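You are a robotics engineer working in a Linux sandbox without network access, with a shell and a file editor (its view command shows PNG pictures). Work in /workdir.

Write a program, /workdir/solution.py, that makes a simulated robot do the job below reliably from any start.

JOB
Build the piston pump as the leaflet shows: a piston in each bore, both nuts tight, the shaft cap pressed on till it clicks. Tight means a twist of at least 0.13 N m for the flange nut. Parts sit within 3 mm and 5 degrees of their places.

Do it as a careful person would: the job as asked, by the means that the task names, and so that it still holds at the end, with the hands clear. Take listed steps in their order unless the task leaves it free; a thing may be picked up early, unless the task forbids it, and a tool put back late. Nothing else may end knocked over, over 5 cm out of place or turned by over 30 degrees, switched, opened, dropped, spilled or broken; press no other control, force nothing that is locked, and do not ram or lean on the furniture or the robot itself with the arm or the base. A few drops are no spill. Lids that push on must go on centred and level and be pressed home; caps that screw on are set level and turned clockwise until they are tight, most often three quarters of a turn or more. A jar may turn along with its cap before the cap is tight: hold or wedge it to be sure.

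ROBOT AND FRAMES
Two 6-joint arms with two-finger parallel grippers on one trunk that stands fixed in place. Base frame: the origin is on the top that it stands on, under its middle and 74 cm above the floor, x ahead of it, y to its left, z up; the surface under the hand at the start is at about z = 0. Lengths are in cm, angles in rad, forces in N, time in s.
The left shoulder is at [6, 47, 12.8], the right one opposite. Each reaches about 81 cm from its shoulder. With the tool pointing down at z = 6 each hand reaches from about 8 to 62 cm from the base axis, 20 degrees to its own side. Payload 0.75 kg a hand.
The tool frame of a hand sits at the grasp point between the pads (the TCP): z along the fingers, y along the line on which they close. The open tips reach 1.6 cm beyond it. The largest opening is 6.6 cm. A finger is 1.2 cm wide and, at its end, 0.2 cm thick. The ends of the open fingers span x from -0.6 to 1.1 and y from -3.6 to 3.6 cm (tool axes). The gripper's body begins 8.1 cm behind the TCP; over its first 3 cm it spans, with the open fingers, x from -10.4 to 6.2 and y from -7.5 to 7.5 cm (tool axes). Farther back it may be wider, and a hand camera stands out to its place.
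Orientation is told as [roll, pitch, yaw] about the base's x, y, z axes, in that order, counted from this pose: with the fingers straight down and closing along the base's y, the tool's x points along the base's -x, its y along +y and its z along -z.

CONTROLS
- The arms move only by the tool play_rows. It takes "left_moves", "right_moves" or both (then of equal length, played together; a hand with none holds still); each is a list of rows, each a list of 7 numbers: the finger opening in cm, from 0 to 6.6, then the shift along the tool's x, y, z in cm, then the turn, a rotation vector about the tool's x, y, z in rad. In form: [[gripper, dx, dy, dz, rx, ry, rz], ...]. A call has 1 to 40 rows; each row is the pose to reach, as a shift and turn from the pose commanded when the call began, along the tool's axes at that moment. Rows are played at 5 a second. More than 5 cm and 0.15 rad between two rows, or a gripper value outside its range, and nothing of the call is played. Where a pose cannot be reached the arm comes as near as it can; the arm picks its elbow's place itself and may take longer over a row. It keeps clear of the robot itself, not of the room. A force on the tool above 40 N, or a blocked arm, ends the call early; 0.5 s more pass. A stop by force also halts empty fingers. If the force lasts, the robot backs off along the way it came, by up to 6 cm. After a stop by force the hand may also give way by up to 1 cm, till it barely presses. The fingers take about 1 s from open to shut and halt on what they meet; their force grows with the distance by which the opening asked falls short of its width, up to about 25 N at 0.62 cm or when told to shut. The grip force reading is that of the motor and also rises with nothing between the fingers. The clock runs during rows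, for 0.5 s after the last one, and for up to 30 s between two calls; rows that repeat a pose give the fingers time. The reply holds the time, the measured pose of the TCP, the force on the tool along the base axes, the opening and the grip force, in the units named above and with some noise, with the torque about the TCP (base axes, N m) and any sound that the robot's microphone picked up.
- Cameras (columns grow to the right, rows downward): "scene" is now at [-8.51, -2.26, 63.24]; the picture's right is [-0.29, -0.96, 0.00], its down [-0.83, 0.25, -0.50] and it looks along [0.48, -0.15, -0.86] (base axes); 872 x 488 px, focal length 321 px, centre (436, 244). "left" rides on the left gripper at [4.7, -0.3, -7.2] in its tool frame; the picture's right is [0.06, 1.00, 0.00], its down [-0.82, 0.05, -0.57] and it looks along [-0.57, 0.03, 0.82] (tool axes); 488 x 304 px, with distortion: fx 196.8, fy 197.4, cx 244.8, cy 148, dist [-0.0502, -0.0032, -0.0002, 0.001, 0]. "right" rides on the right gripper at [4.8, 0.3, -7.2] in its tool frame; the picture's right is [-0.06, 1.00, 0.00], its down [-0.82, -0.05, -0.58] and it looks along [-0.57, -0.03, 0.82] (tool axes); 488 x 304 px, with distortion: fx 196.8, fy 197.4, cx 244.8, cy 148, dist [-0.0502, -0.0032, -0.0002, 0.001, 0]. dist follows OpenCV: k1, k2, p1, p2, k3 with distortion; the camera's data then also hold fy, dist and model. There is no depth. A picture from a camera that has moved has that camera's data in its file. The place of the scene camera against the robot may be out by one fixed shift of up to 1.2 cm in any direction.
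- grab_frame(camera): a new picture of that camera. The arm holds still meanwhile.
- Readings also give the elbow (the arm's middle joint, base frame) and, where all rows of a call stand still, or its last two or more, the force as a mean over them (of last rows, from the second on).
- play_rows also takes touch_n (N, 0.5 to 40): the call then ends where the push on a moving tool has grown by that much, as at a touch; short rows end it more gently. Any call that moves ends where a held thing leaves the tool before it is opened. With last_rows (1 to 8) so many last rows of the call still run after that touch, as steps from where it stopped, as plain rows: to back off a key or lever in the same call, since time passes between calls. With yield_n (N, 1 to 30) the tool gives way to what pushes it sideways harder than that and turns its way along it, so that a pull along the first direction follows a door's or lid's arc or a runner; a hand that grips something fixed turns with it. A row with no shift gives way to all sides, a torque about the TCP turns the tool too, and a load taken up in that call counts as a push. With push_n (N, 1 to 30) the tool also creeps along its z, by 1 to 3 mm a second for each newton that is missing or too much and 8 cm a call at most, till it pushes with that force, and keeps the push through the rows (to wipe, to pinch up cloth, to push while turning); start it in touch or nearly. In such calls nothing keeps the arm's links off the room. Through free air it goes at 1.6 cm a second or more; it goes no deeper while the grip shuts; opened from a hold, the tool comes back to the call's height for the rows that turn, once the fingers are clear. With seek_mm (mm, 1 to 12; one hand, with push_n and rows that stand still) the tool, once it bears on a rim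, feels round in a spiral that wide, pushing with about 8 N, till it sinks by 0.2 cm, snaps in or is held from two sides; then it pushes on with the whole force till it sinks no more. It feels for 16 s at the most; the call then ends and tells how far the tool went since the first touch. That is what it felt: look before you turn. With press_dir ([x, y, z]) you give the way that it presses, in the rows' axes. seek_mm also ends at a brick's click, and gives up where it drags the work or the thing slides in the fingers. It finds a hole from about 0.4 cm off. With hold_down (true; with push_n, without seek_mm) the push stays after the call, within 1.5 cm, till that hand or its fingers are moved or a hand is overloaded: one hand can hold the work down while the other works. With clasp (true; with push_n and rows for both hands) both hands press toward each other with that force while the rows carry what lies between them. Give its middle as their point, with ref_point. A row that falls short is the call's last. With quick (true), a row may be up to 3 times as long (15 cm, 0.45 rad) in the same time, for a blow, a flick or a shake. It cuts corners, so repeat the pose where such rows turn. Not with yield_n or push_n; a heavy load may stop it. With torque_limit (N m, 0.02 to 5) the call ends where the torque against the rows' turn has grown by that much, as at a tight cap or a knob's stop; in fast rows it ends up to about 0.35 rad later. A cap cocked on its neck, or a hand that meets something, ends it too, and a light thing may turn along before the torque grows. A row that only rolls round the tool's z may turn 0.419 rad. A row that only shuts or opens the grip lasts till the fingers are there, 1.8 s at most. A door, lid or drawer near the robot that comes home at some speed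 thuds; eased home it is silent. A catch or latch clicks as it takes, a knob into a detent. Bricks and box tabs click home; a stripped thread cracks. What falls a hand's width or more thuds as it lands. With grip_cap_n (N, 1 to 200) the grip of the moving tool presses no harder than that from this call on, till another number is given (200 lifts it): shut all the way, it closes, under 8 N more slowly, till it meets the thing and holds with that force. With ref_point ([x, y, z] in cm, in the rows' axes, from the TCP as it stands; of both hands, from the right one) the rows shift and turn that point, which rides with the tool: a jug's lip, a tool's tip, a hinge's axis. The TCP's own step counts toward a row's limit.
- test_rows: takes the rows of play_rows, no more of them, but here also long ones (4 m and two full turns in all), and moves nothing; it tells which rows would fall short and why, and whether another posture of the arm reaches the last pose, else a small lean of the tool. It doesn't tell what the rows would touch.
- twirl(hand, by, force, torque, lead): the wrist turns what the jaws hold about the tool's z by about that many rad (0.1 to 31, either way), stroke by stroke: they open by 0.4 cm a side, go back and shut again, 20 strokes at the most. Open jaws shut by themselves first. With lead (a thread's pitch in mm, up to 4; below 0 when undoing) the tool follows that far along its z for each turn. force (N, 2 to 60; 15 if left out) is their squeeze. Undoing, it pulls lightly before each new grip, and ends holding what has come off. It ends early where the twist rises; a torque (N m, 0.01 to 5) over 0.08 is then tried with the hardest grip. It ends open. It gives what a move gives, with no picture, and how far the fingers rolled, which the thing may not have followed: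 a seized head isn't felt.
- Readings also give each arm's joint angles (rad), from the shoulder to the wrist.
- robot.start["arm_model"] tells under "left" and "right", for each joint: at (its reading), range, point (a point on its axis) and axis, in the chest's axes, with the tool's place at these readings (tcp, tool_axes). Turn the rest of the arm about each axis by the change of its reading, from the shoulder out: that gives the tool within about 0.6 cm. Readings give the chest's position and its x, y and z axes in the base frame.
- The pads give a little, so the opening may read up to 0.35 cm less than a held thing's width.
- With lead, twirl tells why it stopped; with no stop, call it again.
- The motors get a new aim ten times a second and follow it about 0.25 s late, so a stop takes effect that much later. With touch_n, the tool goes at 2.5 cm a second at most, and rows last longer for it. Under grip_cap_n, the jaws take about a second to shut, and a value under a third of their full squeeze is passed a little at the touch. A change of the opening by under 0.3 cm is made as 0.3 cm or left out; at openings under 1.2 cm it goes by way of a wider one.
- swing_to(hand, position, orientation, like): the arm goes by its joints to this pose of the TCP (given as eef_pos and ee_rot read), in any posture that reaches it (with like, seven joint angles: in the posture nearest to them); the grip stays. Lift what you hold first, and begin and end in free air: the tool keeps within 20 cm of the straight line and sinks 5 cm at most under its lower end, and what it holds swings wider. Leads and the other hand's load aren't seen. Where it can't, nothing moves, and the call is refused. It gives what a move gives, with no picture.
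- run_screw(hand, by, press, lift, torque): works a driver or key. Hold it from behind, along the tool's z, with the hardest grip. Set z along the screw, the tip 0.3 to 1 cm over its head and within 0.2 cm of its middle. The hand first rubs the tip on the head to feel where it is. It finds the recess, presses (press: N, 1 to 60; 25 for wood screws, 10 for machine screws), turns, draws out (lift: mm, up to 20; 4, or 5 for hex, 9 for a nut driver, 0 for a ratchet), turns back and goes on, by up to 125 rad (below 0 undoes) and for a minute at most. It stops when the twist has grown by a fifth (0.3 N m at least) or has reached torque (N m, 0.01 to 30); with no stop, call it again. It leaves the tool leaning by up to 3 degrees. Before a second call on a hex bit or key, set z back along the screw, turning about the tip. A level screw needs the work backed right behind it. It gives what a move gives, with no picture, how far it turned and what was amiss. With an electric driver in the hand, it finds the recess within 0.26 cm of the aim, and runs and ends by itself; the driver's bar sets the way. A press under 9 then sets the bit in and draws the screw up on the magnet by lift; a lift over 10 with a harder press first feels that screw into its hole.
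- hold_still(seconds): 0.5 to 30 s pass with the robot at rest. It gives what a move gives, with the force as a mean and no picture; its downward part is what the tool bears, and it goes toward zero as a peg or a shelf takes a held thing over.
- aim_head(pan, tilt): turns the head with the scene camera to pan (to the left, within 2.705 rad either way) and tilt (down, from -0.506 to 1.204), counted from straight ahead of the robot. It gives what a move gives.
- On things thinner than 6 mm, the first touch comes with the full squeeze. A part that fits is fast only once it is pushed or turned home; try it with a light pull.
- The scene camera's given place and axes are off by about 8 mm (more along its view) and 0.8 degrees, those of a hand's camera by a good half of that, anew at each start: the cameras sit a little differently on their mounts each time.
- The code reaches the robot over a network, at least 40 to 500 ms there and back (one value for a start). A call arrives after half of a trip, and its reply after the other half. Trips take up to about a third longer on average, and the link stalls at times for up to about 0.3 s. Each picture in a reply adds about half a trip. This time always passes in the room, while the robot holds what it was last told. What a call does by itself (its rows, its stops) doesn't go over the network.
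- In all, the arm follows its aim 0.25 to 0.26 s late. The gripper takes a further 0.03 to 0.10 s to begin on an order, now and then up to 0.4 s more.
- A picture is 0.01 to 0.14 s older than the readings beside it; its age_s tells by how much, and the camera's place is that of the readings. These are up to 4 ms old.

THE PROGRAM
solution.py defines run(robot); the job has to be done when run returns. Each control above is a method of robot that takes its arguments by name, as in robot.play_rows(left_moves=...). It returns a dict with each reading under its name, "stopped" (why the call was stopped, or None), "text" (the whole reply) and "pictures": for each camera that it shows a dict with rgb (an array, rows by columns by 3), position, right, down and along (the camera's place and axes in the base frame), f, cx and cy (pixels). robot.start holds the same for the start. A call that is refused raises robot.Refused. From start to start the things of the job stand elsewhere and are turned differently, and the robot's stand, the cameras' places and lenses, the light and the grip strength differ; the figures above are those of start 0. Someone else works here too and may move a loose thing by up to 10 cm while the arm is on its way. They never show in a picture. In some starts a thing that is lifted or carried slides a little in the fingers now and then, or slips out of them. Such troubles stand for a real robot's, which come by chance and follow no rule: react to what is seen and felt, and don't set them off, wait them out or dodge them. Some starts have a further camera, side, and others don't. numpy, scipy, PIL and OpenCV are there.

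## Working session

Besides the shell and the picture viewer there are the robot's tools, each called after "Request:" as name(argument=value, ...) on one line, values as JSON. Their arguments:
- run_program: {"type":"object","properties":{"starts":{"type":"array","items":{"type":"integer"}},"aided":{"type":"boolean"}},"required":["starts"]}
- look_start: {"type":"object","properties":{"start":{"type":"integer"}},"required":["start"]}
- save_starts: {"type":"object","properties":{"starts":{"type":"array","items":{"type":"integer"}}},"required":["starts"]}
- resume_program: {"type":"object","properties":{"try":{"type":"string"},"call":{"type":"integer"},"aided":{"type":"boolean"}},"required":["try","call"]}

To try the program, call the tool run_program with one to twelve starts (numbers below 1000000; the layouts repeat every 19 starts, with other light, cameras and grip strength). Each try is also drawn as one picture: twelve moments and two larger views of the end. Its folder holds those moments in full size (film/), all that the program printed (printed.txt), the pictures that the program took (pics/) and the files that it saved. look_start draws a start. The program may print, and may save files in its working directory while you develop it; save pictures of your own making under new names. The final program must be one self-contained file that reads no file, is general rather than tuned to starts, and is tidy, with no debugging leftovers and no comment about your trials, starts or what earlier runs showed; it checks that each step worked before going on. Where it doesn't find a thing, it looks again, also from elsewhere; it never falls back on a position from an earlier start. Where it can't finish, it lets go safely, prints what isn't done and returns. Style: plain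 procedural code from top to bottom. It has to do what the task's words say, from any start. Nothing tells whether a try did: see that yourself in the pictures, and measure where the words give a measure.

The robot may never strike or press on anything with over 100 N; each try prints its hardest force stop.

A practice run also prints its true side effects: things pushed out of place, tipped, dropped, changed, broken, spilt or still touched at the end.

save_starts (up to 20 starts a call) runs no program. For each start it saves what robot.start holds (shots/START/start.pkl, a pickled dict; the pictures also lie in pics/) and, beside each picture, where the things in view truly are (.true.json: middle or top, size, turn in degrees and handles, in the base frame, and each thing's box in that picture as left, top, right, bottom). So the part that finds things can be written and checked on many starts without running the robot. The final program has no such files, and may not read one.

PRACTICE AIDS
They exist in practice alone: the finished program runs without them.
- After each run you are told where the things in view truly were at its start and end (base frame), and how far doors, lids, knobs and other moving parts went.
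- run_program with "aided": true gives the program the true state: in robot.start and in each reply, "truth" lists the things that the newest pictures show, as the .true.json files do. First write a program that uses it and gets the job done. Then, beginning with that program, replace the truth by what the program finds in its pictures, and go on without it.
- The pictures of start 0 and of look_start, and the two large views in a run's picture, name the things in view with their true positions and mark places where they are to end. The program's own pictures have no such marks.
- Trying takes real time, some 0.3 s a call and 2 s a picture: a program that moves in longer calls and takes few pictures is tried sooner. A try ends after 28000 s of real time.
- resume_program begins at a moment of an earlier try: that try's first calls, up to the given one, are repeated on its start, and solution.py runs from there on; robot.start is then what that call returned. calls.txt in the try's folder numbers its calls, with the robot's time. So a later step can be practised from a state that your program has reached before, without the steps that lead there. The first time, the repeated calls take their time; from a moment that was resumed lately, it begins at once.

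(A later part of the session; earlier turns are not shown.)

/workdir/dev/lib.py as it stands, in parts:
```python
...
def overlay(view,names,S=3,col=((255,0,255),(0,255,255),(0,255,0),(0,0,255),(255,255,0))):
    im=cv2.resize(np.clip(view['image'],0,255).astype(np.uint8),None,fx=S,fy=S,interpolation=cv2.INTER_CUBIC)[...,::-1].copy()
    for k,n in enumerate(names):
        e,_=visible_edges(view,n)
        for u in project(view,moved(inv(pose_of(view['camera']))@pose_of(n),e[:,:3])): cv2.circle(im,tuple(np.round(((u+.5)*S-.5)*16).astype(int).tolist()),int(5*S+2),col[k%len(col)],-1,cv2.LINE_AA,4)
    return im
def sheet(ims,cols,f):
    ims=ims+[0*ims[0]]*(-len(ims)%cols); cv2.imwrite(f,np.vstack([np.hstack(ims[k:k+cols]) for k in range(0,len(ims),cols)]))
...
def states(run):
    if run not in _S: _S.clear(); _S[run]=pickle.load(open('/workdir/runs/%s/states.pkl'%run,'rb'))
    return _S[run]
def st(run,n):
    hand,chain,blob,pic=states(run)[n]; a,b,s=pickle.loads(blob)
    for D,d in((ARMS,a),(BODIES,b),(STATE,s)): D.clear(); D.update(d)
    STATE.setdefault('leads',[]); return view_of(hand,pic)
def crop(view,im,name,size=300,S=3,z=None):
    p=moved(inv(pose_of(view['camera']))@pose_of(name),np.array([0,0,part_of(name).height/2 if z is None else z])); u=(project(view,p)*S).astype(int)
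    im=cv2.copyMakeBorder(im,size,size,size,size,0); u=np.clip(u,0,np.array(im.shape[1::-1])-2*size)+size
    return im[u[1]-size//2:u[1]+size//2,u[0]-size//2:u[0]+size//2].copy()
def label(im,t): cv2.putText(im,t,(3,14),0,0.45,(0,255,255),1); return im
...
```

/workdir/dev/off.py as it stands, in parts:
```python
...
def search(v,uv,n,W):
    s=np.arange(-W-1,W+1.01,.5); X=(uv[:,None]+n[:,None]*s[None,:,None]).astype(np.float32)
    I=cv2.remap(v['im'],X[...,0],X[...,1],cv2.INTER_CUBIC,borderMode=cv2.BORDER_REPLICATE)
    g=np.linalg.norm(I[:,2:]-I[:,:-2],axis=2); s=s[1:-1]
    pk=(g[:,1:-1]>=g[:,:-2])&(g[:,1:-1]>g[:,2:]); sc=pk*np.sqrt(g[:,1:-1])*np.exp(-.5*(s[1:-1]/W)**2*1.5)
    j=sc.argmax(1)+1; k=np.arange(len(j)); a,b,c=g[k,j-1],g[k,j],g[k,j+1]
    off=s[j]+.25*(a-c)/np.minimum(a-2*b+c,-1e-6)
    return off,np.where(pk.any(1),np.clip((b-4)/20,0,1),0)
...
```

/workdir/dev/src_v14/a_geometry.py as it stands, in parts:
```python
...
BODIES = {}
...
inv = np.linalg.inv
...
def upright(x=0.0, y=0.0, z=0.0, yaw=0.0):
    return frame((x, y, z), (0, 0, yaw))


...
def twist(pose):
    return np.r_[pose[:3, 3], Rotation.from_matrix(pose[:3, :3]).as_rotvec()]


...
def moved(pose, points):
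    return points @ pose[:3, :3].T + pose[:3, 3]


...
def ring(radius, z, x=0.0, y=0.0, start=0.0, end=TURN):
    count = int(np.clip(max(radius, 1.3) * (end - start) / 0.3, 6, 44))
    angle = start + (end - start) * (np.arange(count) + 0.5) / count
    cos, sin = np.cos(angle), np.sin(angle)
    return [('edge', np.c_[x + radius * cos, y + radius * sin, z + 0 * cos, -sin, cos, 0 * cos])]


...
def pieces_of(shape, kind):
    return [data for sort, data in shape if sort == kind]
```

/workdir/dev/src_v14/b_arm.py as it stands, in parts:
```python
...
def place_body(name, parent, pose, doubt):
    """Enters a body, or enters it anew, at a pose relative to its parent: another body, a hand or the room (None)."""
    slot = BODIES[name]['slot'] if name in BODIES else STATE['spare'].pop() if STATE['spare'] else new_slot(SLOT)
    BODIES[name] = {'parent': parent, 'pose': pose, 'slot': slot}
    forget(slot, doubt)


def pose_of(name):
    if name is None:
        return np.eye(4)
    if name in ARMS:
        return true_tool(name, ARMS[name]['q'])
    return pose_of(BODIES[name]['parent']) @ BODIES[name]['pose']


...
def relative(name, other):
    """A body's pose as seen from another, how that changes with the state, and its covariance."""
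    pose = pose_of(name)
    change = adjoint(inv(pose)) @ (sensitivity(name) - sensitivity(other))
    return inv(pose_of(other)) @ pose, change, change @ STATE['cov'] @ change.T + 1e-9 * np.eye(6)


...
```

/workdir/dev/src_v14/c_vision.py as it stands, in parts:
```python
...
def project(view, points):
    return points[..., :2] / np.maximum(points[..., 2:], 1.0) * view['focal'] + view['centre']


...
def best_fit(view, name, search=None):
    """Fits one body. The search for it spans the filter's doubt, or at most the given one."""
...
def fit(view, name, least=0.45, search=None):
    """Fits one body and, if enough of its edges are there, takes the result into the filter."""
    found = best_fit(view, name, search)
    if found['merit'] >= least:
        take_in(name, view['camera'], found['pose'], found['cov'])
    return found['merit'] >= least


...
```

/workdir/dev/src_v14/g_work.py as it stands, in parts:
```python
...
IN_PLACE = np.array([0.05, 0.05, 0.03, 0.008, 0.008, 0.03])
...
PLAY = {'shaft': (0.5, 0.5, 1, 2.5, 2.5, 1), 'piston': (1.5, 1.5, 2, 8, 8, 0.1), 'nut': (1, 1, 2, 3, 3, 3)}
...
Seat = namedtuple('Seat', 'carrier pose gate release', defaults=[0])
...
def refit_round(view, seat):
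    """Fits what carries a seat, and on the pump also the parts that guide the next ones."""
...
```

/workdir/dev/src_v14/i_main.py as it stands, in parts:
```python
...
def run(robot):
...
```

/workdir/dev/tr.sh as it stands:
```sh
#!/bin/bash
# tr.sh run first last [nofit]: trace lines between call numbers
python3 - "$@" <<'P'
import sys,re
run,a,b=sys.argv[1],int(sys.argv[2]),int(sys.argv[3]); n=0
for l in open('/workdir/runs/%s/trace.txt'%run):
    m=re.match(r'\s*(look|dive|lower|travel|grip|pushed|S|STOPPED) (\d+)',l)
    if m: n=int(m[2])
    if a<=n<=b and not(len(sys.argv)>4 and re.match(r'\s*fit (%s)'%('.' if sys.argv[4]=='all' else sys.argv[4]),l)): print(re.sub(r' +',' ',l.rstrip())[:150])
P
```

```bash
cd /workdir/dev && cat src/f_search.py
```

```text
# ---------------------------------------------------------------- looking round

# Places to look from: distance from the shoulder, and angle toward the middle.
LOOKOUTS = ((24, 15), (24, 55), (24, 90), (40, 62), (42, 38), (42, 14))
MORE_LOOKOUTS = ((38, 85), (30, 115), (30, -20), (52, 55), (54, 25))
HIGH = 36
FLAT = (0.3, 0.3, 0.05, 0.015, 0.015, 0.1)
LEANING = (0.4, 0.4, 0.8, 0.15, 0.15, 0.1)
LEANS = {'valve plate': (0, 0.35, 0.7), 'retainer': (0, 0.35, 0.7), 'thrust plate': (0, 0.35, 0.7),
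         'piston': (1.51, 1.2, 0), 'shaft': (TURN / 4, 1.3, 0)}


def lookout(hand, distance, degrees):
    shoulder = ARMS[hand]['shoulder']
    heading = -np.sign(shoulder[1]) * np.radians(degrees)
    position = (*shoulder[:2] + polar(min(distance, 42), heading), HIGH)
    return tool_pose(position, heading, np.clip((distance - 30) / 45, 0, 0.55))


def look_at(point, height, turn=0.0):
    """Takes a picture of a place from about this high over it, with the hand that has the better view."""
    solids, points, choices = obstacles(), hull_points(OPEN), []
    for hand in HANDS:
        heading = bearing_from(hand, point) + turn
        for back, tilt, more in grid(np.arange(-3, 37, 3), TILTS, (0, 8)):
            tool = tool_pose(point + (*polar(-back, heading), height + more), heading, tilt)
            _, down, ahead = moved(inv(tool @ MOUNTS[hand]), point)
            cost = 0.1 * np.hypot(down, ahead) + 4 * abs(np.arctan2(down, ahead) + 0.2) + tilt + 0.4 * (hand != STATE['busy'])
            if not choices or cost < min(choices, key=lambda choice: choice[0])[0]:
                choices.append((cost + awkwardness(hand, tool, 0, points, solids), hand, tool))
    _, hand, tool = min(choices, key=lambda choice: choice[0])
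    ARMS[hand]['opening'] = OPEN
    travel(hand, tool)
    return look(hand)


def views_of_leads(names, tried):
    """Closer pictures of the places where something like these things was seen, while the things are missing."""
    while True:
        leads = [(merit, name, *point) for merit, name, point in STATE['leads']
                 if name in names and name not in BODIES and not is_near(point, tried, 5) and not is_taken(point, name)]
        if not leads or len(tried) > 11:
            return
        _, name, *point = max(leads)
        tried.append(np.array(point))
        yield look_at(tried[-1], 24 if name in PAINTED else 16)


def views_round(point, names):
    """Pictures of a place and its surroundings, and then of all the table."""
    tried = []
    for offset in ((0, 0), (9, 0), (-9, 0), (0, 12), (0, -12)) if point is not None else ():
        yield look_at(point * (1, 1, 0) + (*offset, 0), 24)
        yield from views_of_leads(names, tried)
    for hand in sorted(HANDS, key=lambda hand: hand != STATE['busy']):
        for place in MORE_LOOKOUTS + LOOKOUTS:
            yield from views_of_leads(names, tried)
            travel(hand, lookout(hand, *place))
            yield look(hand)


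def unexplained(view, height):
    """The view without the edges of known things, and without all that stands higher than this or hides it."""
    size, eye = view['valid'].shape, pose_of(view['camera'])[:3, 3]
    points = on_plane(view, np.mgrid[1.5:size[0]:4, 1.5:size[1]:4][::-1].reshape(2, -1).T, height)
    solids = np.concatenate([obstacles()[1:], solids_of([view['hand'] + ' fingers'], np.eye(4))])
    free = in_work_area(points) & (norm((points - eye)[:, :2], axis=1) < 1.3 * eye[2])
    free &= ~np.concatenate([hidden(some, eye, solids, 0, 0.1) for some in np.array_split(points, 8)])
    mask = cv2.resize(free.reshape(-1, int(np.ceil((size[1] - 1.5) / 4))).astype(np.uint8), size[::-1])
    for name in filter(shape_of, BODIES):
        edges, pose = visible_edges(view, name)[0], relative(name, view['camera'])[0]
        edges = np.vstack([edges, edges - (0, 0, 1.2 * (name in PAINTED), 0, 0, 0)])
        dashes = np.stack([project(view, moved(pose, edges[:, :3] + reach * edges[:, 3:])) for reach in (-0.45, 0.45)], 1)
        cv2.polylines(mask, dashes.round().astype(np.int32), False, 0, 3)
    return {**view, 'fields': {0: view['fields'][0] * mask[..., None]}}


def corners_of(name):
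    return np.vstack(pieces_of(shape_of_kind(name), 'edge'))[:, :3]


def leaning(name, lean):
    """A part's pose when it leans this much with its middle over the origin, and the edges that it then shows from above."""
    pose = frame(rotation=(0, lean, 0)) @ upright(z=-part_of(name).height / 2)
    place_body(name, None, pose, np.zeros(6))
    eye = moved(inv(pose), np.array([0, 0, 50]))
    edges, own = edges_of(name, eye), solids_of([name], pose)
    drop_body(name)
    pose = raised(pose, -moved(pose, corners_of(name))[:, 2].min())
    edges = edges[~hidden(edges[:, :3], eye, own, 0.08, -0.01)]
    edges = carried(pose, edges if lean > 1 else circles_of(edges))
    edges = edges[np.abs(edges[:, 5]) < 0.8]
    gaps, spread = norm(edges[:, None, :2] - edges[:, :2], axis=2), [0]
    while len(spread) < 45 and gaps[spread].min(0).max() > 0.2:
        spread.append(gaps[spread].min(0).argmax())
    return pose, edges[spread]


def yellowness(colours):
    return (colours[..., 0] - colours[..., 2]) / (colours[..., 0] + colours[..., 2] + 20)


def piston_colours(view, pose, spots):
    """From 0 to 1: how clearly the picture shows a white streak that ends in a brass head at each spot."""
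    marks = moved(pose, np.vstack([grid((0,), (0, -1, 1), (0.4, 1.2, 2.0, 2.8)), (0, 0, 3.8), (0, 0, 4.4)]))
    image = cv2.GaussianBlur(view['image'], (0, 0), 1.0)
    colours = np.concatenate([sample(image, project(view, seen_at(view, marks, some)))
                              for some in np.array_split(spots, 1 + len(spots) // 9000)])
    white = colours[:, :12].min(2).reshape(-1, 3, 4)
    streak = np.clip((white[:, 0] - white[:, 1:].max(1)) / 45, -1, 1).mean(1)
    return np.clip(streak, 0, 1) * np.clip(yellowness(colours[:, 12:]).mean(1) / 0.42, 0, 1) ** 2


def facing(view, lean, spots):
    """From 0 to 1: how well a leaning part would face the camera at each spot. Seen edge on, any line would do for it."""
    foot, top = seen_at(view, np.array([(0, 0, 0), about_y(lean * (lean < 1))[:, 2]]), spots).transpose(1, 0, 2)
    return np.clip(((foot - top) * foot).sum(1) / norm(foot, axis=1) * 5 - 2.8, 0, 1)


def fallen_guesses(view, name, near=None):
    """Poses in which a part may have come to rest, the likeliest first."""
    found = []
    for heights in ((0, 1.2), (3, 4)):
        bare = unexplained(view, heights[-1] + 0.7)
        busy = cv2.blur((norm(bare['fields'][0], axis=2) > 0.7).astype(np.float32), (19, 19))[::2, ::2] > 0.12
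        for lean in LEANS.get(kind_of(name), (0, 0.4, TURN / 4)):
            pose, edges = leaning(name, lean)
            yaws = np.arange(0, TURN, TURN / (28 if lean > 1 else 18 if lean > 0.5 else 10)) if lean else [0]
            # A slim part stands only on the bare table, and shows no more than a small circle, which any speck resembles.
            stands = kind_of(name) in SLIM and not lean
            for height in {0} & {*heights} if stands else heights:
                points = on_plane(view, 2 * np.argwhere(busy)[:, ::-1], height + edges[:, 2].mean()) - (0, 0, edges[:, 2].mean())
                points = points if near is None else points[norm((points - near)[:, :2], axis=1) < 3.5]
                if not len(points):
                    continue
                spots = np.c_[np.repeat(points, len(yaws), 0), np.tile(yaws, len(points))]
                coloured = kind_of(name) == 'piston' and not stands
                likeness = piston_colours(view, pose, spots) if coloured else facing(view, lean, spots)
                spots, likeness = spots[likeness > 0.2], likeness[likeness > 0.2]
                scores = agreement(bare, edges, spots, 1.0) * np.sqrt(likeness) - 0.22 * stands
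                for _ in range(4):
                    if scores.max(initial=0) > 0.12:
                        spot = spots[scores.argmax()]
                        found.append((scores.max() - 0.02 * height - 0.05 * abs(np.sin(2 * lean)), upright(*spot) @ pose))
                        scores[norm(spots[:, :2] - spot[:2], axis=1) < 1.5] = 0
    return sorted(found, key=lambda guess: -guess[0])


def middle_of(name, pose):
    return moved(pose, np.array([0, 0, part_of(name).height / 2]))


def about_middle(name, doubt):
    pose = pose_of(name)
    return about(inv(pose) @ frame(middle_of(name, pose)), doubt)


def enter_fallen(name, pose, doubt):
    place_body(name, None, pose, np.full(6, 1e-3))
    loosen(name, about_middle(name, doubt))
    loosen(name, (0, 0, 0, 0, 0, 0.1 * (part_of(name).symmetry < ROUND)))


def could_rest(name, pose):
    """Whether a fitted pose is near the seat that it was tried on, or else on something and not inside it."""
    if BODIES[name]['parent']:
        return abs((pose - pose_of(name))[2, 3]) < 0.7
    return -0.35 < clearance(moved(pose, corners_of(name)), obstacles([name])) < 0.7


def choose_place(view, name, places, least):
    """Enters a part that is missing at the likeliest of some places, if the picture shows it at any of them.
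    Each place is a function that enters the part, with its arguments and a weight."""
    best, bar, before = None, 7, evidence(view)
    for weight, place, *arguments in places:
        place(name, *arguments)
        found = best_fit(view, name)
        if found['merit'] > least and found['share'] > 0.25:
            score = weight * (evidence_with(view, name, found) - before)
            if score > bar and could_rest(name, pose_of(view['camera']) @ found['pose']):
                best, bar = (place, arguments, found), score + 2
        drop_body(name)
    if best:
        place, arguments, found = best
        place(name, *arguments)
        take_in(name, view['camera'], found['pose'], found['cov'])
    return best is not None


def splines(view, end):
    """How much one end of the lying shaft (-1 its foot, 1 its top) looks splined: more streaky than the plain part next
    to it, and with another gleam."""
    pose = inv(camera_of(view)) @ pose_of('shaft')
    across = np.cross(pose[:3, 2], middle_of('shaft', pose))
    offsets = np.outer(np.linspace(-0.6, 0.6, 13), across / norm(across))
    outer, inner = (sample(view['image'].mean(2), project(view, moved(pose, axis)[:, None] + offsets)).mean(0)
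                    for axis in (grid((0,), (0,), 5.4 + end * reach + np.linspace(-0.4, 0.4, 5)) for reach in (3.7, 1.9)))
    step = min(np.abs(outer[2:-2] - inner[k:k + 9]).mean() for k in range(5))
    return step + 2 * (np.abs(np.diff(outer, 2)).mean() - np.abs(np.diff(inner, 2)).mean())


def orient_shaft(views):
    if sum(splines(view, 1) - splines(view, -1) for view in views) > 0:
        enter_fallen('shaft', pose_of('shaft') @ frame((0, 0, 10.8), (np.pi, 0, 0)), FLAT)


def find_fallen(view, name, point):
    """Enters a part that lies near a point in a close picture: flat on what is under it, or else leaning anyhow."""
    edges = np.vstack(pieces_of(shape_of_kind(name), 'edge'))
    edges, guesses, flat, askew = edges[edges[:, 2] > 0], fallen_guesses(view, name, point), [], []
    for score, pose in guesses[:10]:
        spun = [pose @ upright(yaw=spin) for spin in np.arange(0, TURN / part_of(name).symmetry, 0.08)]
        pose = max(spun, key=lambda turned: agreement(view, carried(turned, edges), np.zeros((1, 4)), 1.0)[0])
        if score > 0.6 * guesses[0][0]:
            askew.append((0.7 if kind_of(name) in SLIM else 0.9, enter_fallen, pose, LEANING))
            if abs(np.sin(2 * lean_of(pose))) < 0.2 and abs(clearance(moved(pose, corners_of(name)), obstacles())) < 0.3:
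                flat.append((1, enter_fallen, pose, FLAT))
    return choose_place(view, name, flat + askew, 0.42)


def hunt(view, name, tried, least):
    """Looks for a part that has fallen. It counts as found when two close pictures from different sides agree."""
    guesses = fallen_guesses(view, name)[:20]
    for score, pose in guesses:
        point = middle_of(name, pose)
        if score > min(0.25, max(least, 0.9 * guesses[0][0])) and not is_near(point, tried, 3):
            tried.append(point)
            views = []
            for turn in (0, 0.9, -0.9):
                views.append(look_at(point, 8, turn))
                survey(views[-1])
                if name in BODIES and track(views[-1], name, about_middle(name, FLAT if kind_of(name) in SLIM else LEANING)):
                    if name == 'shaft' and has_toppled(name):
                        orient_shaft(views)
                    return True
                lose(name)
                if not find_fallen(views[-1], name, point):
                    break
    lose(name)
    return False


def shows_brass(view, seat):
    """In outline, the head of a piston that is home hardly differs from its empty hole. In colour it does."""
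    head = moved(relative(seat.carrier, view['camera'])[0] @ seat.pose, grid((-0.25, 0.25), (-0.25, 0.25), (4.7,)))
    colours = sample(view['image'], project(view, head)[None])[0]
    return yellowness(colours).min() > 0.15 and colours[:, 0].min() > 80


def find_on_seat(view, name, seat, home=False):
    """Looks for a part that is home or, unless it must be, at any height on the way there. Near the top it may lean."""
    if name in BODIES:
        lose(name)
    refit_round(view, seat)
    top = seat.gate - 0.3
    places = [(1, place_body, seat.carrier, seat.pose, SEATED)]
    for height in () if home else np.linspace(0, top, 1 + int(np.ceil(top)))[1:]:
        doubt = GUIDED if seat.release and height < top else PERCHED
        places.append((0.8, place_body, seat.carrier, raised(seat.pose, height), doubt))
    if not choose_place(view, name, places, 0.4) and kind_of(name) == 'piston' and shows_brass(view, seat):
        place_body(name, seat.carrier, seat.pose, SEATED)
    return name in BODIES


def rack_of(name):
    return next((rack for rack, parts in RACKS.items() if name in parts), None)


def vacancies(name):
    """The places on a part's rack that are made for its kind and are not known to be taken."""
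    rack = rack_of(name)
    taken = [BODIES[other]['pose'][:3, 3] for other in children(rack)]
    return [frame(position) for other, position in RACKS[rack].items()
            if kind_of(other) == kind_of(name) and not is_near(np.array(position), taken, 1)]


def find(name, seat=None, doubtful=()):
    """Finds a thing that is missing: one that was not seen yet, was moved, or has fallen. Doubtful places and faint
    likenesses are left for a second round."""
    rack, last = rack_of(name), STATE['last_seen'].get(name)
    for tried, least in ((list(doubtful), 0.25), ([], 0.14)):
        if seat and last is not None and is_near(last, [seat_pose(seat)[:3, 3]], 5):
            top = seat_pose(seat)[:3, 3] + (0, 0, part_of(name).height)
            if any(find_on_seat(look_at(top, seat.gate + 4, turn), name, seat) for turn in (0, 0.8)):
                return
        for view in views_round(last, (name, rack)):
            survey(view)
            if name in BODIES:
                return
            places = [(1, place_body, rack, pose, IN_RACK) for pose in vacancies(name)] if rack in BODIES else []
            if places and choose_place(view, name, places, 0.55):
                return
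            if (rack in BODIES or name not in (*STATE['stock'], *PAINTED)) and hunt(view, name, tried, least):
                STATE['stock'].discard(name)
                return
    raise Stuck(f'the {name} was not found')


def look_round():
    """Finds the base, the racks, the loose parts and the leaflet."""
    views = []
    for hand in HANDS:
        fit(view_of(hand, STATE['robot'].start['pictures'][hand]), hand + ' fingers')
        start = pose_of(hand)
        rising = [within_reach(hand, raised(start, height)) for height in np.linspace(0, max(1, HIGH - start[2, 3]), 6)[1:]]
        follow(hand, timed(hand, through([ARMS[hand]['q'], *rising, motor_angles(hand, lookout(hand, 26, 0))]), 3.0))
        get_in_step(hand)
    for hand in HANDS:
        for place in LOOKOUTS:
            follow(hand, timed(hand, through([ARMS[hand]['q'], motor_angles(hand, lookout(hand, *place))]), 3.0))
            views.append(look(hand))
            survey(views[-1])
        follow(hand, timed(hand, through([ARMS[hand]['q'], motor_angles(hand, lookout(hand, 26, 0))]), 3.0))
    if 'base' not in BODIES:
        find('base')
        views.append(look_at(pose_of('base')[:3, 3], 30))
    face_base(views)
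    find_leaflet(views)
    for name in LANDMARKS:
        if name not in BODIES:
            find(name)
```

```bash
cd /workdir/dev && ./tr.sh 074_start98 436 475 'base|retainer|barrel' | cut -c1-200
```

```text
 grip 436 0 -> width 5.58 force 29.8
 slide 437 [41.74 6.76 7.42]
 look 438 left
 fit thrust plate 0.79/1.00 [ 0.01 0.02 0.04 0. 0.01 -0. ]
 fit thrust plate 0.78/1.00 [ 0.01 0.02 0.04 0. 0.01 -0. ]
 fit thrust plate 0.82/1.00 [ 0.01 0.02 0.04 0. 0.01 -0.01]
 hold True [-0.46 0.01 -1.46 -0.17 0.43 -0.74]
PUT thrust plate barrel [0. 0. 5.85 0. 0. 2.84]
 travel 439 left [28.87 -4.64 20.92] miss [ 0.16 -0.27 0.12] t 810.3
 look 440 left
 fit shaft 0.66/0.35 [ 0.03 -0.05 0. -0. 0.01 0. ]
 fit thrust plate 0.69/1.00 [ 0. 0. 0.01 -0. 0. -0. ]
 fit thrust plate 0.69/1.00 [ 0. -0. 0.01 -0. 0. -0. ]
 fit thrust plate 0.70/1.00 [ 0. -0. 0.01 0. 0. -0. ]
 hold True [-0.46 0.01 -1.45 -0.17 0.43 -0.74]
 dive 441 [-1.6 -1.6 -0.2] rot [-3. 5. 2.] n 1 trim [ 5. 6. -9. -7. 4. 3.]
 look 442 left
 fit shaft 0.61/0.22 [-0.01 0.01 0. 0. 0. 0. ]
 fit thrust plate 0.64/1.00 [-0. -0. -0. 0. 0. -0.]
 fit thrust plate 0.61/1.00 [-0. -0. -0.01 0.01 -0. -0. ]
 fit thrust plate 0.62/1.00 [ 0.01 0. -0.02 0.01 -0. -0.01]
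 hold True [-0.46 0. -1.45 -0.16 0.43 -0.74]
 dive 443 [-0.6 2.4 -0.2] rot [ 3. -0. -1.] n 2 trim [ 3. 7. -13. -4. 6. -0.]
 dive 444 [0.2 1.7 0.5] rot [ 1. -2. -4.] n 3 trim [ 1. 7. -12. -4. 5. 0.]
 dive 445 [ 1.3 0.9 -0.4] rot [ 1. -2. -2.] n 4 trim [ 1. 5. -9. -3. 4. 0.]
 dive 446 [0.5 0.6 1.4] rot [ 1. -0. -1.] n 5 trim [ 0. 5. -7. -3. 3. 0.]
 dive 447 [0.1 0.2 0.3] rot [ 3. -0. -1.] n 5 trim [ 0. 5. -7. -3. 3. 0.]
 lower 448 [28.77 -4.71 16.52] lag [ 0.4 -1.7 -1.2] [0.2, -1.7, 1.3]
 lower 449 [28.96 -4.57 15.68] lag [-0. -0.5 -1.4] [-0.9, -1.4, 1.0]
 lower 450 [28.96 -4.58 15.17] lag [-0. -0.3 1.9] [3.1, -3.4, 1.7]
 lower 451 [28.97 -4.59 14.42] lag [ 0.1 0.1 -0.5] [2.4, -0.7, 1.4]
 lower 452 [28.81 -4.73 13.71] lag [ 0.7 -1.7 -0.1] [2.2, -0.7, 1.6]
 lower 453 [28.92 -4.63 13.1 ] lag [ 0.7 -1.1 1. ] [3.9, -7.8, 0.1]
 lower 454 [28.91 -4.6 12.43] lag [ 0.5 -1.1 0.3] [0.9, -2.0, 2.6]
 lower 455 [28.97 -4.76 12.36] lag [ 2.4 -1.3 6.4] [-0.2, 0.5, 10.3]
 lower 456 [28.98 -4.75 12.36] lag [ 2.3 -1.2 6.9] [-0.5, 2.1, 9.0]
 pushed 456 left 0.30 [ 1.8 -0.1 3. ]
 look 457 left
 fit thrust plate 0.67/0.77 [ 0.01 0.02 -0.03 0.01 -0.01 -0. ]
 fit thrust plate 0.67/0.77 [ 0.02 0.03 -0.05 0.01 -0.01 -0. ]
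 fit thrust plate 0.69/0.77 [ 0.02 0.02 -0.04 0.02 -0.01 -0.01]
 hold True [-0.46 0.01 -1.49 -0.16 0.42 -0.74]
 slide 458 [29.02 -4.6 18.51]
 look 459 left
 fit shaft 0.60/0.22 [-0. -0.02 -0. 0. -0. 0. ]
 fit thrust plate 0.62/1.00 [-0.01 -0.01 0.01 -0. -0. 0. ]
 fit thrust plate 0.61/1.00 [-0.01 -0.01 0.02 -0. -0. 0. ]
 fit thrust plate 0.62/1.00 [-0.01 -0.01 0.02 -0. 0. 0. ]
 hold True [-0.46 0.01 -1.47 -0.16 0.42 -0.74]
 dive 460 [ 0.2 -0.5 -0.8] rot [-2. -3. 1.] n 6 trim [ 0. 4. -6. -2. 2. 0.]
 dive 461 [ 1.8 -0.9 6.4] rot [15. 4. -1.] n 6 trim [ 0. 4. -6. -2. 2. 0.]
 look 465 left
 fit thrust plate 0.67/1.00 [-0.01 0. 0.04 0.01 -0.03 0. ]
 fit thrust plate 0.68/1.00 [-0.01 -0. 0.05 0.01 -0.02 0. ]
 fit thrust plate 0.65/1.00 [-0.01 -0.01 0.06 0.01 -0.02 0.01]
 hold True [-0.45 0.01 -1.43 -0.16 0.39 -0.74]
 slide 466 [29.05 -4.27 18.86]
 look 467 left
 fit shaft 0.63/0.20 [ 0. 0.04 0. -0. 0. -0. ]
 fit thrust plate 0.64/0.99 [-0. 0. -0.01 0. -0.01 0. ]
 fit thrust plate 0.62/0.99 [-0. -0. -0.01 0. -0.01 0. ]
 fit thrust plate 0.63/0.99 [ 0. 0. -0.01 0.01 -0. -0. ]
 hold True [-0.45 0.01 -1.44 -0.16 0.38 -0.74]
 dive 468 [0.1 0.9 0. ] rot [-2. -1. 0.] n 7 trim [-0. 3. -5. -2. 0. -0.]
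 dive 469 [-0. -0.7 -0.3] rot [ 0. -1. 0.] n 8 trim [-0. 3. -5. -2. 0. -0.]
 dive 470 [ 0.1 -0.7 1.1] rot [ 4. 3. -0.] n 8 trim [-0. 3. -5. -2. 0. -0.]
 lower 471 [28.77 -4.82 16.25] lag [-0.3 -1.5 -3.6] [-2.6, 4.7, -1.5]
 lower 472 [28.95 -4.8 15.46] lag [ 0.1 -0.7 0.1] [2.7, -4.3, 2.2]
 lower 473 [29.02 -4.71 14.64] lag [-0.2 0.6 -0.1] [2.5, -5.3, 0.8]
 lower 474 [28.8 -4.81 13.61] lag [-0.4 -1.2 -2.4] [0.3, 3.4, 0.2]
 lower 475 [28.93 -4.87 12.75] lag [ 0.6 -0.9 -0.5] [0.2, -1.4, 1.7]
```

```bash
cd /workdir/dev && cat > /tmp/pl.py <<'E'
import glob,re,sys,collections
D=collections.defaultdict(list)
for f in sorted(glob.glob('/workdir/runs/0[67]*_start*/trace.txt')):
    t=open(f).read(); run=f.split('/')[3]
    if run[:3] not in ('066','067','072','074'): continue
    for m in re.finditer(r'\nPUT (\D+?)(?: \d)? (base|barrel) (.*?)(?=\n[A-Z!=]|\Z)',t,re.S):
        p=re.findall(r'pushed \d+ left (\S+)',m[3])
        D[m[1]].append((run[-9:],[float(x) for x in p]))
for k,v in D.items():
    first=sorted(round(p[0],2) for r,p in v if p)
    print(k,len(v),'first pushes:',first[:3],'...',first[len(first)//2:][:1],'...',first[-14:])
    print('   multi',[(r,p) for r,p in v if len(p)>1][:14])
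E
python3 /tmp/pl.py | cut -c1-900; ./tr.sh 074_start98 475 560 all | grep -v "dive\|lower" | cut -c1-120 | head -90
```

```text
valve plate 50 first pushes: [-0.11, -0.08, -0.07] ... [-0.0] ... [0.05, 0.05, 0.06, 0.07, 0.07, 0.07, 0.08, 0.08, 0.1, 0.12, 0.15, 0.23, 0.87, 0.88]
   multi [('7_start80', [0.88, 0.89])]
barrel 51 first pushes: [-0.15, -0.14, -0.14] ... [-0.05] ... [-0.03, -0.02, -0.02, -0.01, 0.0, 0.0, 0.01, 0.02, 0.02, 0.02, 0.02, 0.02, 0.03, 0.47]
   multi []
collar 49 first pushes: [-0.17, -0.16, -0.14] ... [-0.06] ... [-0.01, -0.01, -0.0, -0.0, 0.0, 0.01, 0.01, 0.01, 0.01, 0.02, 0.02, 0.02, 0.03, 0.11]
   multi []
retainer 55 first pushes: [] ... [] ... []
   multi []
piston 321 first pushes: [-0.55, -0.44, -0.43] ... [-0.1] ... [0.69, 0.9, 1.73, 1.87, 1.89, 1.94, 1.95, 2.0, 2.03, 2.21, 2.23, 2.25, 2.35, 2.45]
   multi [('6_start43', [1.95, 2.21, -0.06]), ('6_start55', [2.03, 2.12, 1.23]), ('6_start56', [1.89, -0.12]), ('7_start88', [2.45, -0.06]), ('7_start89', [2.35, 0.02]), ('7_start89', [2.25, 2.4, -0.05]), ('_start101', [2.21, 2.23, 0.02]), ('_start104', [1.87, 2.28, 2.18]), ('_start108', [2.23, 0.02]), ('4_start97', [1.73, 0.05])]
shaft 43 first pushes: [-0.23, -0.19, -0.19] ... [-0.05] ... [0.03, 0.08, 0.08, 0.1, 0.1, 0.13, 0.16, 3.72, 3.72, 3.75, 3.8, 3.82, 3.83, 3.84]
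   multi [('6_start46', [3.75, 3.79, 3.82, 3.81, 3.73]), ('6_start55', [3.82, -0.13]), ('6_start57', [3.83, -0.09]), ('6_start71', [3.84, 0.02]), ('_start110', [3.72, -0.17]), ('_start111', [3.72, -0.19]), ('4_start91', [3.8, -0.04])]
thrust plate 56 first pushes: [-0.09, -0.08, -0.08] ... [0.01] ... [0.08, 0.12, 0.14, 0.19, 0.2, 0.29, 0.3, 0.31, 2.24, 5.12, 5.28, 5.42, 5.79, 5.96]
   multi [('6_start55', [0.29, 5.85, -0.01]), ('6_start61', [5.79, 0.09]), ('6_start71', [5.96, 5.98, 5.99, 5.96, 5.9]), ('4_start87', [0.31, -0.05]), ('4_start98', [0.3, 0.32, 0.29, 0.35]), ('4_start98', [5.12, 0.15])]
bearing 45 first pushes: [-0.36, -0.29, -0.28] ... [-0.08] ... [-0.02, -0.02, -0.02, -0.01, -0.01, -0.0, 0.01, 0.01, 0.02, 0.02, 0.02, 0.02, 0.03, 0.27]
   multi [('6_start71', [0.01, -0.22]), ('6_start71', [-0.28, -0.1]), ('7_start89', [0.27, -0.09]), ('4_start98', [0.03, -0.03])]
housing 43 first pushes: [-0.07, -0.06, -0.06] ... [0.01] ... [0.01, 0.01, 0.02, 0.02, 0.02, 0.02, 0.02, 0.02, 0.02, 0.02, 0.03, 0.03, 0.03, 0.03]
   multi []
nut 80 first pushes: [-0.16, -0.16, -0.15] ... [-0.02] ... [0.08, 0.09, 0.1, 0.11, 0.12, 0.13, 0.21, 0.35, 0.36, 0.37, 0.67, 0.89, 0.97, 0.99]
   multi [('6_start54', [0.97, 0.09]), ('_start100', [0.89, 0.0]), ('_start101', [0.99, 0.86, 0.83, 0.79, 0.91, 0.77, 0.88]), ('_start111', [0.67, -0.12])]
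cap 49 first pushes: [-0.32, -0.29, -0.27] ... [-0.04] ... [0.0, 0.0, 0.01, 0.01, 0.02, 0.02, 0.89, 1.05, 1.13, 1.2, 1.26, 1.36, 1.41, 1.47]
   multi [('6_start71', [-0.12, -0.13, -0.11, -0.02, -0.06, -0.14, -0.24]), ('6_start71', [-0.04, -0.06, 0.01, -0.02, 0.0, -0.01, -0.1]), ('6_start71', [0.89, 1.19, 1.19, 1.29, 1.26, 1.19, 1.17]), ('6_start71', [1.41, 1.46, 1.46, 1.48, 1.53, 1.52, 1.53]), ('6_start71', [1.36, 1.45, 1.46, 1.47, 1.47, 1.42, 1.5]), ('6_start71', [1.2, 1.28, 1.3, 1.24, 1.27, 1.21, 1.34]), ('6_start71', [1.13, 1.36, 1.38, 1.41, 1.42, 1.4, 1.18]), ('6_start71', [1.47, 1.44, 1.43, 1.46, 1.34, 1.33, 1.34]), ('6_start71', [1.05, 1.08, 1.11, 1.12, -0.81, -0.45, -0.02]), ('6_start71', [1.26, 1.46, 1.41, 1.41, 1.4, 1.43, 1.44])]
 pushed 478 left 0.32 [ 1.3 -0.4 3.2]
 look 479 left
 hold True [-0.47 0.01 -1.46 -0.15 0.38 -0.74]
 slide 480 [28.88 -4.78 18.7 ]
 look 481 left
 hold True [-0.45 0.01 -1.45 -0.15 0.39 -0.74]
 pushed 493 left 0.29 [ 1.1 -0.6 2.9]
 look 494 left
 hold True [-0.46 0. -1.46 -0.15 0.38 -0.74]
 slide 495 [29.02 -4.55 18.82]
 look 496 left
 hold True [-0.45 0.01 -1.45 -0.15 0.39 -0.74]
 look 505 left
 hold True [-0.42 0.01 -1.43 -0.14 0.34 -0.75]
 slide 506 [28.86 -4.31 19.03]
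 look 507 left
 hold True [-0.42 0.02 -1.42 -0.14 0.33 -0.74]
 look 514 left
 hold True [-0.36 0. -1.34 -0.07 0.19 -0.77]
 slide 515 [28.9 -4.07 18.77]
 look 516 left
 hold True [-0.37 0.01 -1.33 -0.08 0.19 -0.77]
 pushed 529 left 0.35 [ 0.4 -0.5 3.5]
 look 530 left
 hold True [-0.38 0. -1.34 -0.08 0.19 -0.77]
 slide 531 [28.91 -4.89 18.93]
 look 532 left
 hold True [-0.38 0.01 -1.33 -0.08 0.19 -0.77]
!! MISHAP thrust plate ['carry', 'put', 'insert'] [28.85 -4.77 17.58]
== checkpoint mishap532 call 532 t 990.7 cpu 45
 travel 533 left [29. 12. 5.84] miss [-0.1 -0.09 -0.17] t 997.1
 pushed 539 left -0.01 [-0.2 0.3 -0.1]
 grip 540 6.6 -> width 6.6 force 0.1
 slide 541 [29.11 12.26 5.8 ]
 LOOK AT [28.93 12.19 0. ] 24 0
 travel 542 left [23.98 19.7 24. ] miss [ 0.32 -0.05 -0.06] t 1012.9
 look 543 left
 LOOK AT [28.88 12.23 0.3 ] 8 0
 travel 544 left [27.23 14.73 8.3 ] miss [ 0.08 -0.17 -0.06] t 1017.2
 look 545 left
 LOOK AT [28.88 12.23 0.3 ] 8 0.9
 travel 546 left [25.89 12.49 8.3 ] miss [ 0.14 -0.08 -0.08] t 1022.0
 look 547 left
!! FOUND thrust plate None [28.85 12.07 -0.03 -0. -0. 0.08]
HAND OVER thrust plate
TAKE thrust plate left tilt 0.15 [28.85 12.07 -0.03]
 travel 548 left [28.95 11.96 14.17] miss [ 0.19 -0.14 0.06] t 1055.1
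 look 549 left
 look 551 left
 grip 554 0 -> width 5.68 force 29.3
 slide 555 [28.65 12.11 5.6 ]
 look 556 left
 hold True [-0.39 0.01 -1.84 0.05 0.14 0.9 ]
PUT thrust plate None [ 17. -12. 0. 0. 0. -0.45]
 travel 557 left [ 16.99 -12.13 4.88] miss [ 0.26 -0.01 -0.08] t 1074.4
 look 558 left
 hold True [-0.4 0. -1.83 0.06 0.13 0.9 ]
 look 560 left
 hold True [-0.39 0. -1.84 0.06 0.14 0.9 ]
```

```bash
cd /workdir/dev && cat > /tmp/sh2.py <<'E'
import glob,re,sys
for part in ('bearing','cap','housing'):
  print(part)
  for f in sorted(glob.glob('/workdir/runs/07*_start*/trace.txt')+glob.glob('/workdir/runs/067*_start*/trace.txt')):
    t=open(f).read()
    m=re.search(r'\nPUT '+part+r' (barrel|base)(.*?)(\n[A-Z!=]|\Z)',t,re.S)
    if not m: continue
    s=m[2]
    fits=re.findall(r'fit shaft +(\S+) +\[(.*?)\]',s)
    tries=len(re.findall(r'slide \d+',s))
    print('  ',f.split('/')[3][-8:],'sl',tries,' | '.join(a+' '+' '.join(b.split()[3:5]) for a,b in fits[:4]))
E
python3 /tmp/sh2.py | cut -c1-120; grep -h "onseat shaft True" /workdir/runs/074*/trace.txt | sed 's/  */ /g' | awk 'NR%2==0' 
```

```text
bearing
   _start78 sl 1 
   _start79 sl 0 0.37/0.19 0. -0.
   _start82 sl 1 0.73/0.51 -0. 0. | 0.95/0.24 -0. 0.
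   _start83 sl 1 0.52/0.15 -0. 0.
   _start84 sl 1 0.66/0.51 -0.01 0. | 0.81/0.23 -0. 0.
   _start85 sl 1 
   _start88 sl 1 0.40/0.15 -0. -0.
   _start89 sl 2 0.30/0.22 0. 0. | 0.55/0.20 -0. 0.01
   _start90 sl 1 0.73/0.18 -0. 0.
   _start94 sl 1 0.58/0.38 0. 0.01 | 0.68/0.16 0. 0.
   start100 sl 0 0.68/0.54 -0. 0. | 0.69/0.28 -0. -0.
   start101 sl 1 0.49/0.49 0.01 0.01 | 0.68/0.23 0. 0.
   start106 sl 1 
   start110 sl 1 0.57/0.15 -0. -0.
   start111 sl 1 0.69/0.24 -0.01 -0.
   start112 sl 1 
   start113 sl 1 0.65/0.35 0. -0. | 0.58/0.16 -0. -0.
   _start95 sl 1 
   _start96 sl 0 0.64/0.51 -0.01 0. | 0.67/0.25 0. 0.
   _start99 sl 1 
   start102 sl 1 
   start103 sl 1 0.60/0.51 -0.01 -0.01 | 0.76/0.23 -0. -0.
   start107 sl 1 
   start108 sl 1 0.50/0.15 -0. -0.
   start109 sl 1 0.45/0.15 -0. -0.
   _start76 sl 1 
   _start87 sl 1 
   _start91 sl 1 
   _start92 sl 1 0.41/0.22 0.01 0.
   _start97 sl 1 0.66/0.15 -0. 0.
   _start98 sl 1 0.44/0.15 -0. 0.
cap
   _start78 sl 1 0.73/0.30 -0.01 0.
   _start79 sl 1 0.62/0.37 0.01 0. | 0.55/0.16 0. 0.
   _start83 sl 1 0.48/0.33 -0.01 -0.01
   _start84 sl 1 
   _start85 sl 1 0.67/0.32 -0.01 0.01
   _start88 sl 1 0.59/0.38 -0.01 0. | 0.73/0.18 -0. -0.
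   _start89 sl 1 0.56/0.24 0. 0.01
   _start90 sl 1 0.55/0.35 -0.01 0.01
   _start94 sl 1 0.42/0.33 0.01 0.
   _start82 sl 1 0.59/0.48 0.02 0.01 | 0.77/0.20 0. 0.
   start100 sl 1 0.61/0.51 0. 0. | 0.66/0.28 -0. 0.
   start101 sl 1 0.55/0.49 0. 0.01 | 0.49/0.30 0. 0.
   start106 sl 1 0.64/0.34 -0.01 0.
   start110 sl 1 0.34/0.35 -0. -0.01
   start111 sl 1 0.74/0.41 0. 0. | 0.50/0.19 -0. 0.
   start112 sl 1 0.56/0.34 0. 0.01
   start113 sl 1 0.66/0.33 0. -0.
   _start95 sl 1 0.63/0.39 -0.01 0.01
   _start96 sl 1 0.47/0.49 -0.01 -0. | 0.42/0.33 -0.01 -0.
   _start99 sl 1 0.52/0.34 -0. 0.01
   start103 sl 1 
   start107 sl 1 0.58/0.37 -0. 0.01 | 0.57/0.19 -0. -0.
   start108 sl 1 0.54/0.15 -0.01 -0.
   start109 sl 1 0.43/0.32 -0.01 0.01
   _start76 sl 1 0.63/0.39 -0.01 0.01 | 0.56/0.20 -0. 0.
   _start87 sl 1 0.73/0.34 0. 0.
   _start91 sl 1 0.54/0.27 0. 0.
   _start92 sl 1 0.50/0.34 -0.01 0.
   _start97 sl 1 0.65/0.34 -0. -0.
   _start98 sl 1 0.67/0.27 -0. 0.01
housing
   _start78 sl 2 0.67/0.47 -0.03 0.01
   _start79 sl 2 0.57/0.51 -0. 0.
   _start82 sl 2 0.49/0.49 0.03 0.01
   _start83 sl 0 
   _start84 sl 2 0.74/0.47 -0.01 0.02
   _start85 sl 2 0.52/0.51 -0.01 0.01
   _start88 sl 2 0.51/0.51 0. 0.01
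   _start89 sl 2 0.43/0.51 0.01 0.01
   _start90 sl 2 0.55/0.51 0.01 0.01
   _start94 sl 2 0.64/0.49 0.01 -0.02
   start100 sl 2 0.68/0.46 -0.01 0.02
   start101 sl 2 0.42/0.45 -0.01 -0.01
   start106 sl 2 0.46/0.51 -0.01 0.
   start110 sl 2 0.48/0.51 -0. 0.02
   start111 sl 2 0.54/0.51 -0. 0.01
   start112 sl 2 0.46/0.51 0.01 0.01
   start113 sl 2 0.63/0.47 0.02 -0.03
   _start95 sl 2 0.74/0.47 -0.01 0.02
   _start96 sl 2 0.65/0.46 -0.01 0.02
   _start99 sl 2 0.76/0.48 -0. -0.01
   start103 sl 2 0.61/0.47 -0.03 0.01
   start107 sl 2 0.52/0.51 0.01 0.
   start108 sl 0 
   start109 sl 2 0.62/0.49 -0.02 0.01
   _start76 sl 2 0.75/0.47 -0. 0.03
   _start87 sl 2 0.54/0.52 -0.02 0.01
   _start91 sl 2 0.46/0.52 0.01 0.02
   _start92 sl 2 0.58/0.48 0.01 0.01
   _start97 sl 2 0.50/0.49 0. 0.01
   _start98 sl 2 0.60/0.48 0. -0.
 onseat shaft True [-0.02 -0.06 -0.04 -0.01 0.01 0.24]
 onseat shaft True [-0. 0. 0.02 -0.01 0.01 -0.21]
 onseat shaft True [ 0.07 -0.03 -0. 0.01 0. -0.4 ]
 onseat shaft True [ 0.02 -0.03 -0.04 -0. 0.01 0.05]
 onseat shaft True [-0.02 -0.03 -0.05 -0. 0. -0.01]
 onseat shaft True [-0.11 0.04 -0.05 -0. 0. -0.04]
 onseat shaft True [-0.02 -0.01 -0.02 0. 0.01 -0.38]
 onseat shaft True [-0.03 -0.03 -0.03 -0.01 -0. 0.15]
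 onseat shaft True [ 0.03 -0.08 -0.05 -0.01 -0. -0.13]
 onseat shaft True [-0.12 0.01 -0.04 -0. 0.01 -0.05]
 onseat shaft True [-0.04 0.1 -0.04 0.01 0.02 -0.24]
```

```bash
cd /workdir/dev && cat > /tmp/v97b.py <<'E'
exec(open('/workdir/dev/lib.py').read())
ims=[]
for run,n0,n1 in (('074_start97',423,444),('074_start98',None,465)):
    S=states(run)
    if n0 is None:
        import re
        t=open('/workdir/runs/%s/trace.txt'%run).read(); n0=int(re.search(r'checkpoint s10 call (\d+)',t)[1])
    v=st(run,n0)
    refit_round(v,Seat('barrel',None,0))
    place_body('shaft','barrel',upright(z=1.0),IN_PLACE*PLAY['shaft'])
    f=best_fit(v,'shaft'); fit(v,'shaft')
    sp=BODIES['shaft']['pose'].copy(); onbase=relative('shaft','base')[0]
    print(run,n0,f['merit'],f['share'],twist(sp),'tip off',moved(onbase,np.array([0,0,10.8])), np.sqrt(np.diag(relative('shaft','barrel')[2])))
    im=overlay(v,['shaft','barrel','retainer'],S=5); ims.append(label(crop(v,im,'shaft',600,5,z=9.5),str(n0)))
    v=st(run,n1)
    im=overlay(v,['thrust plate'],S=5)
    ringp=np.vstack(pieces_of(ring(0.72,10.78),'edge'))[:,:3]
    for pose,col in ((pose_of('base')@onbase,(0,0,255)),(pose_of('barrel')@upright(z=1.0),(0,255,0)),(pose_of('shaft'),(255,255,0))):
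        for u in project(v,moved(inv(pose_of(v['camera']))@pose,ringp)): cv2.circle(im,tuple(((u+.5)*5-.5).round().astype(int).tolist()),2,col,-1)
    ims.append(label(crop(v,im,'thrust plate',600,5),str(n1)))
sheet(ims,2,'/tmp/v97.png')
E
python3 /tmp/v97b.py
```

```text
074_start97 423 0.6099026402617709 0.7468354430379747 [-0.031  0.015  0.963 -0.003  0.002 -0.   ] tip off [-0.001  0.015 16.352] [0.021 0.021 0.028 0.003 0.003 0.03 ]
074_start98 428 0.5555540146679069 0.7468354430379747 [-0.017  0.019  0.967  0.002  0.012 -0.004] tip off [-0.126  0.006 16.357] [0.024 0.019 0.028 0.003 0.004 0.03 ]
```

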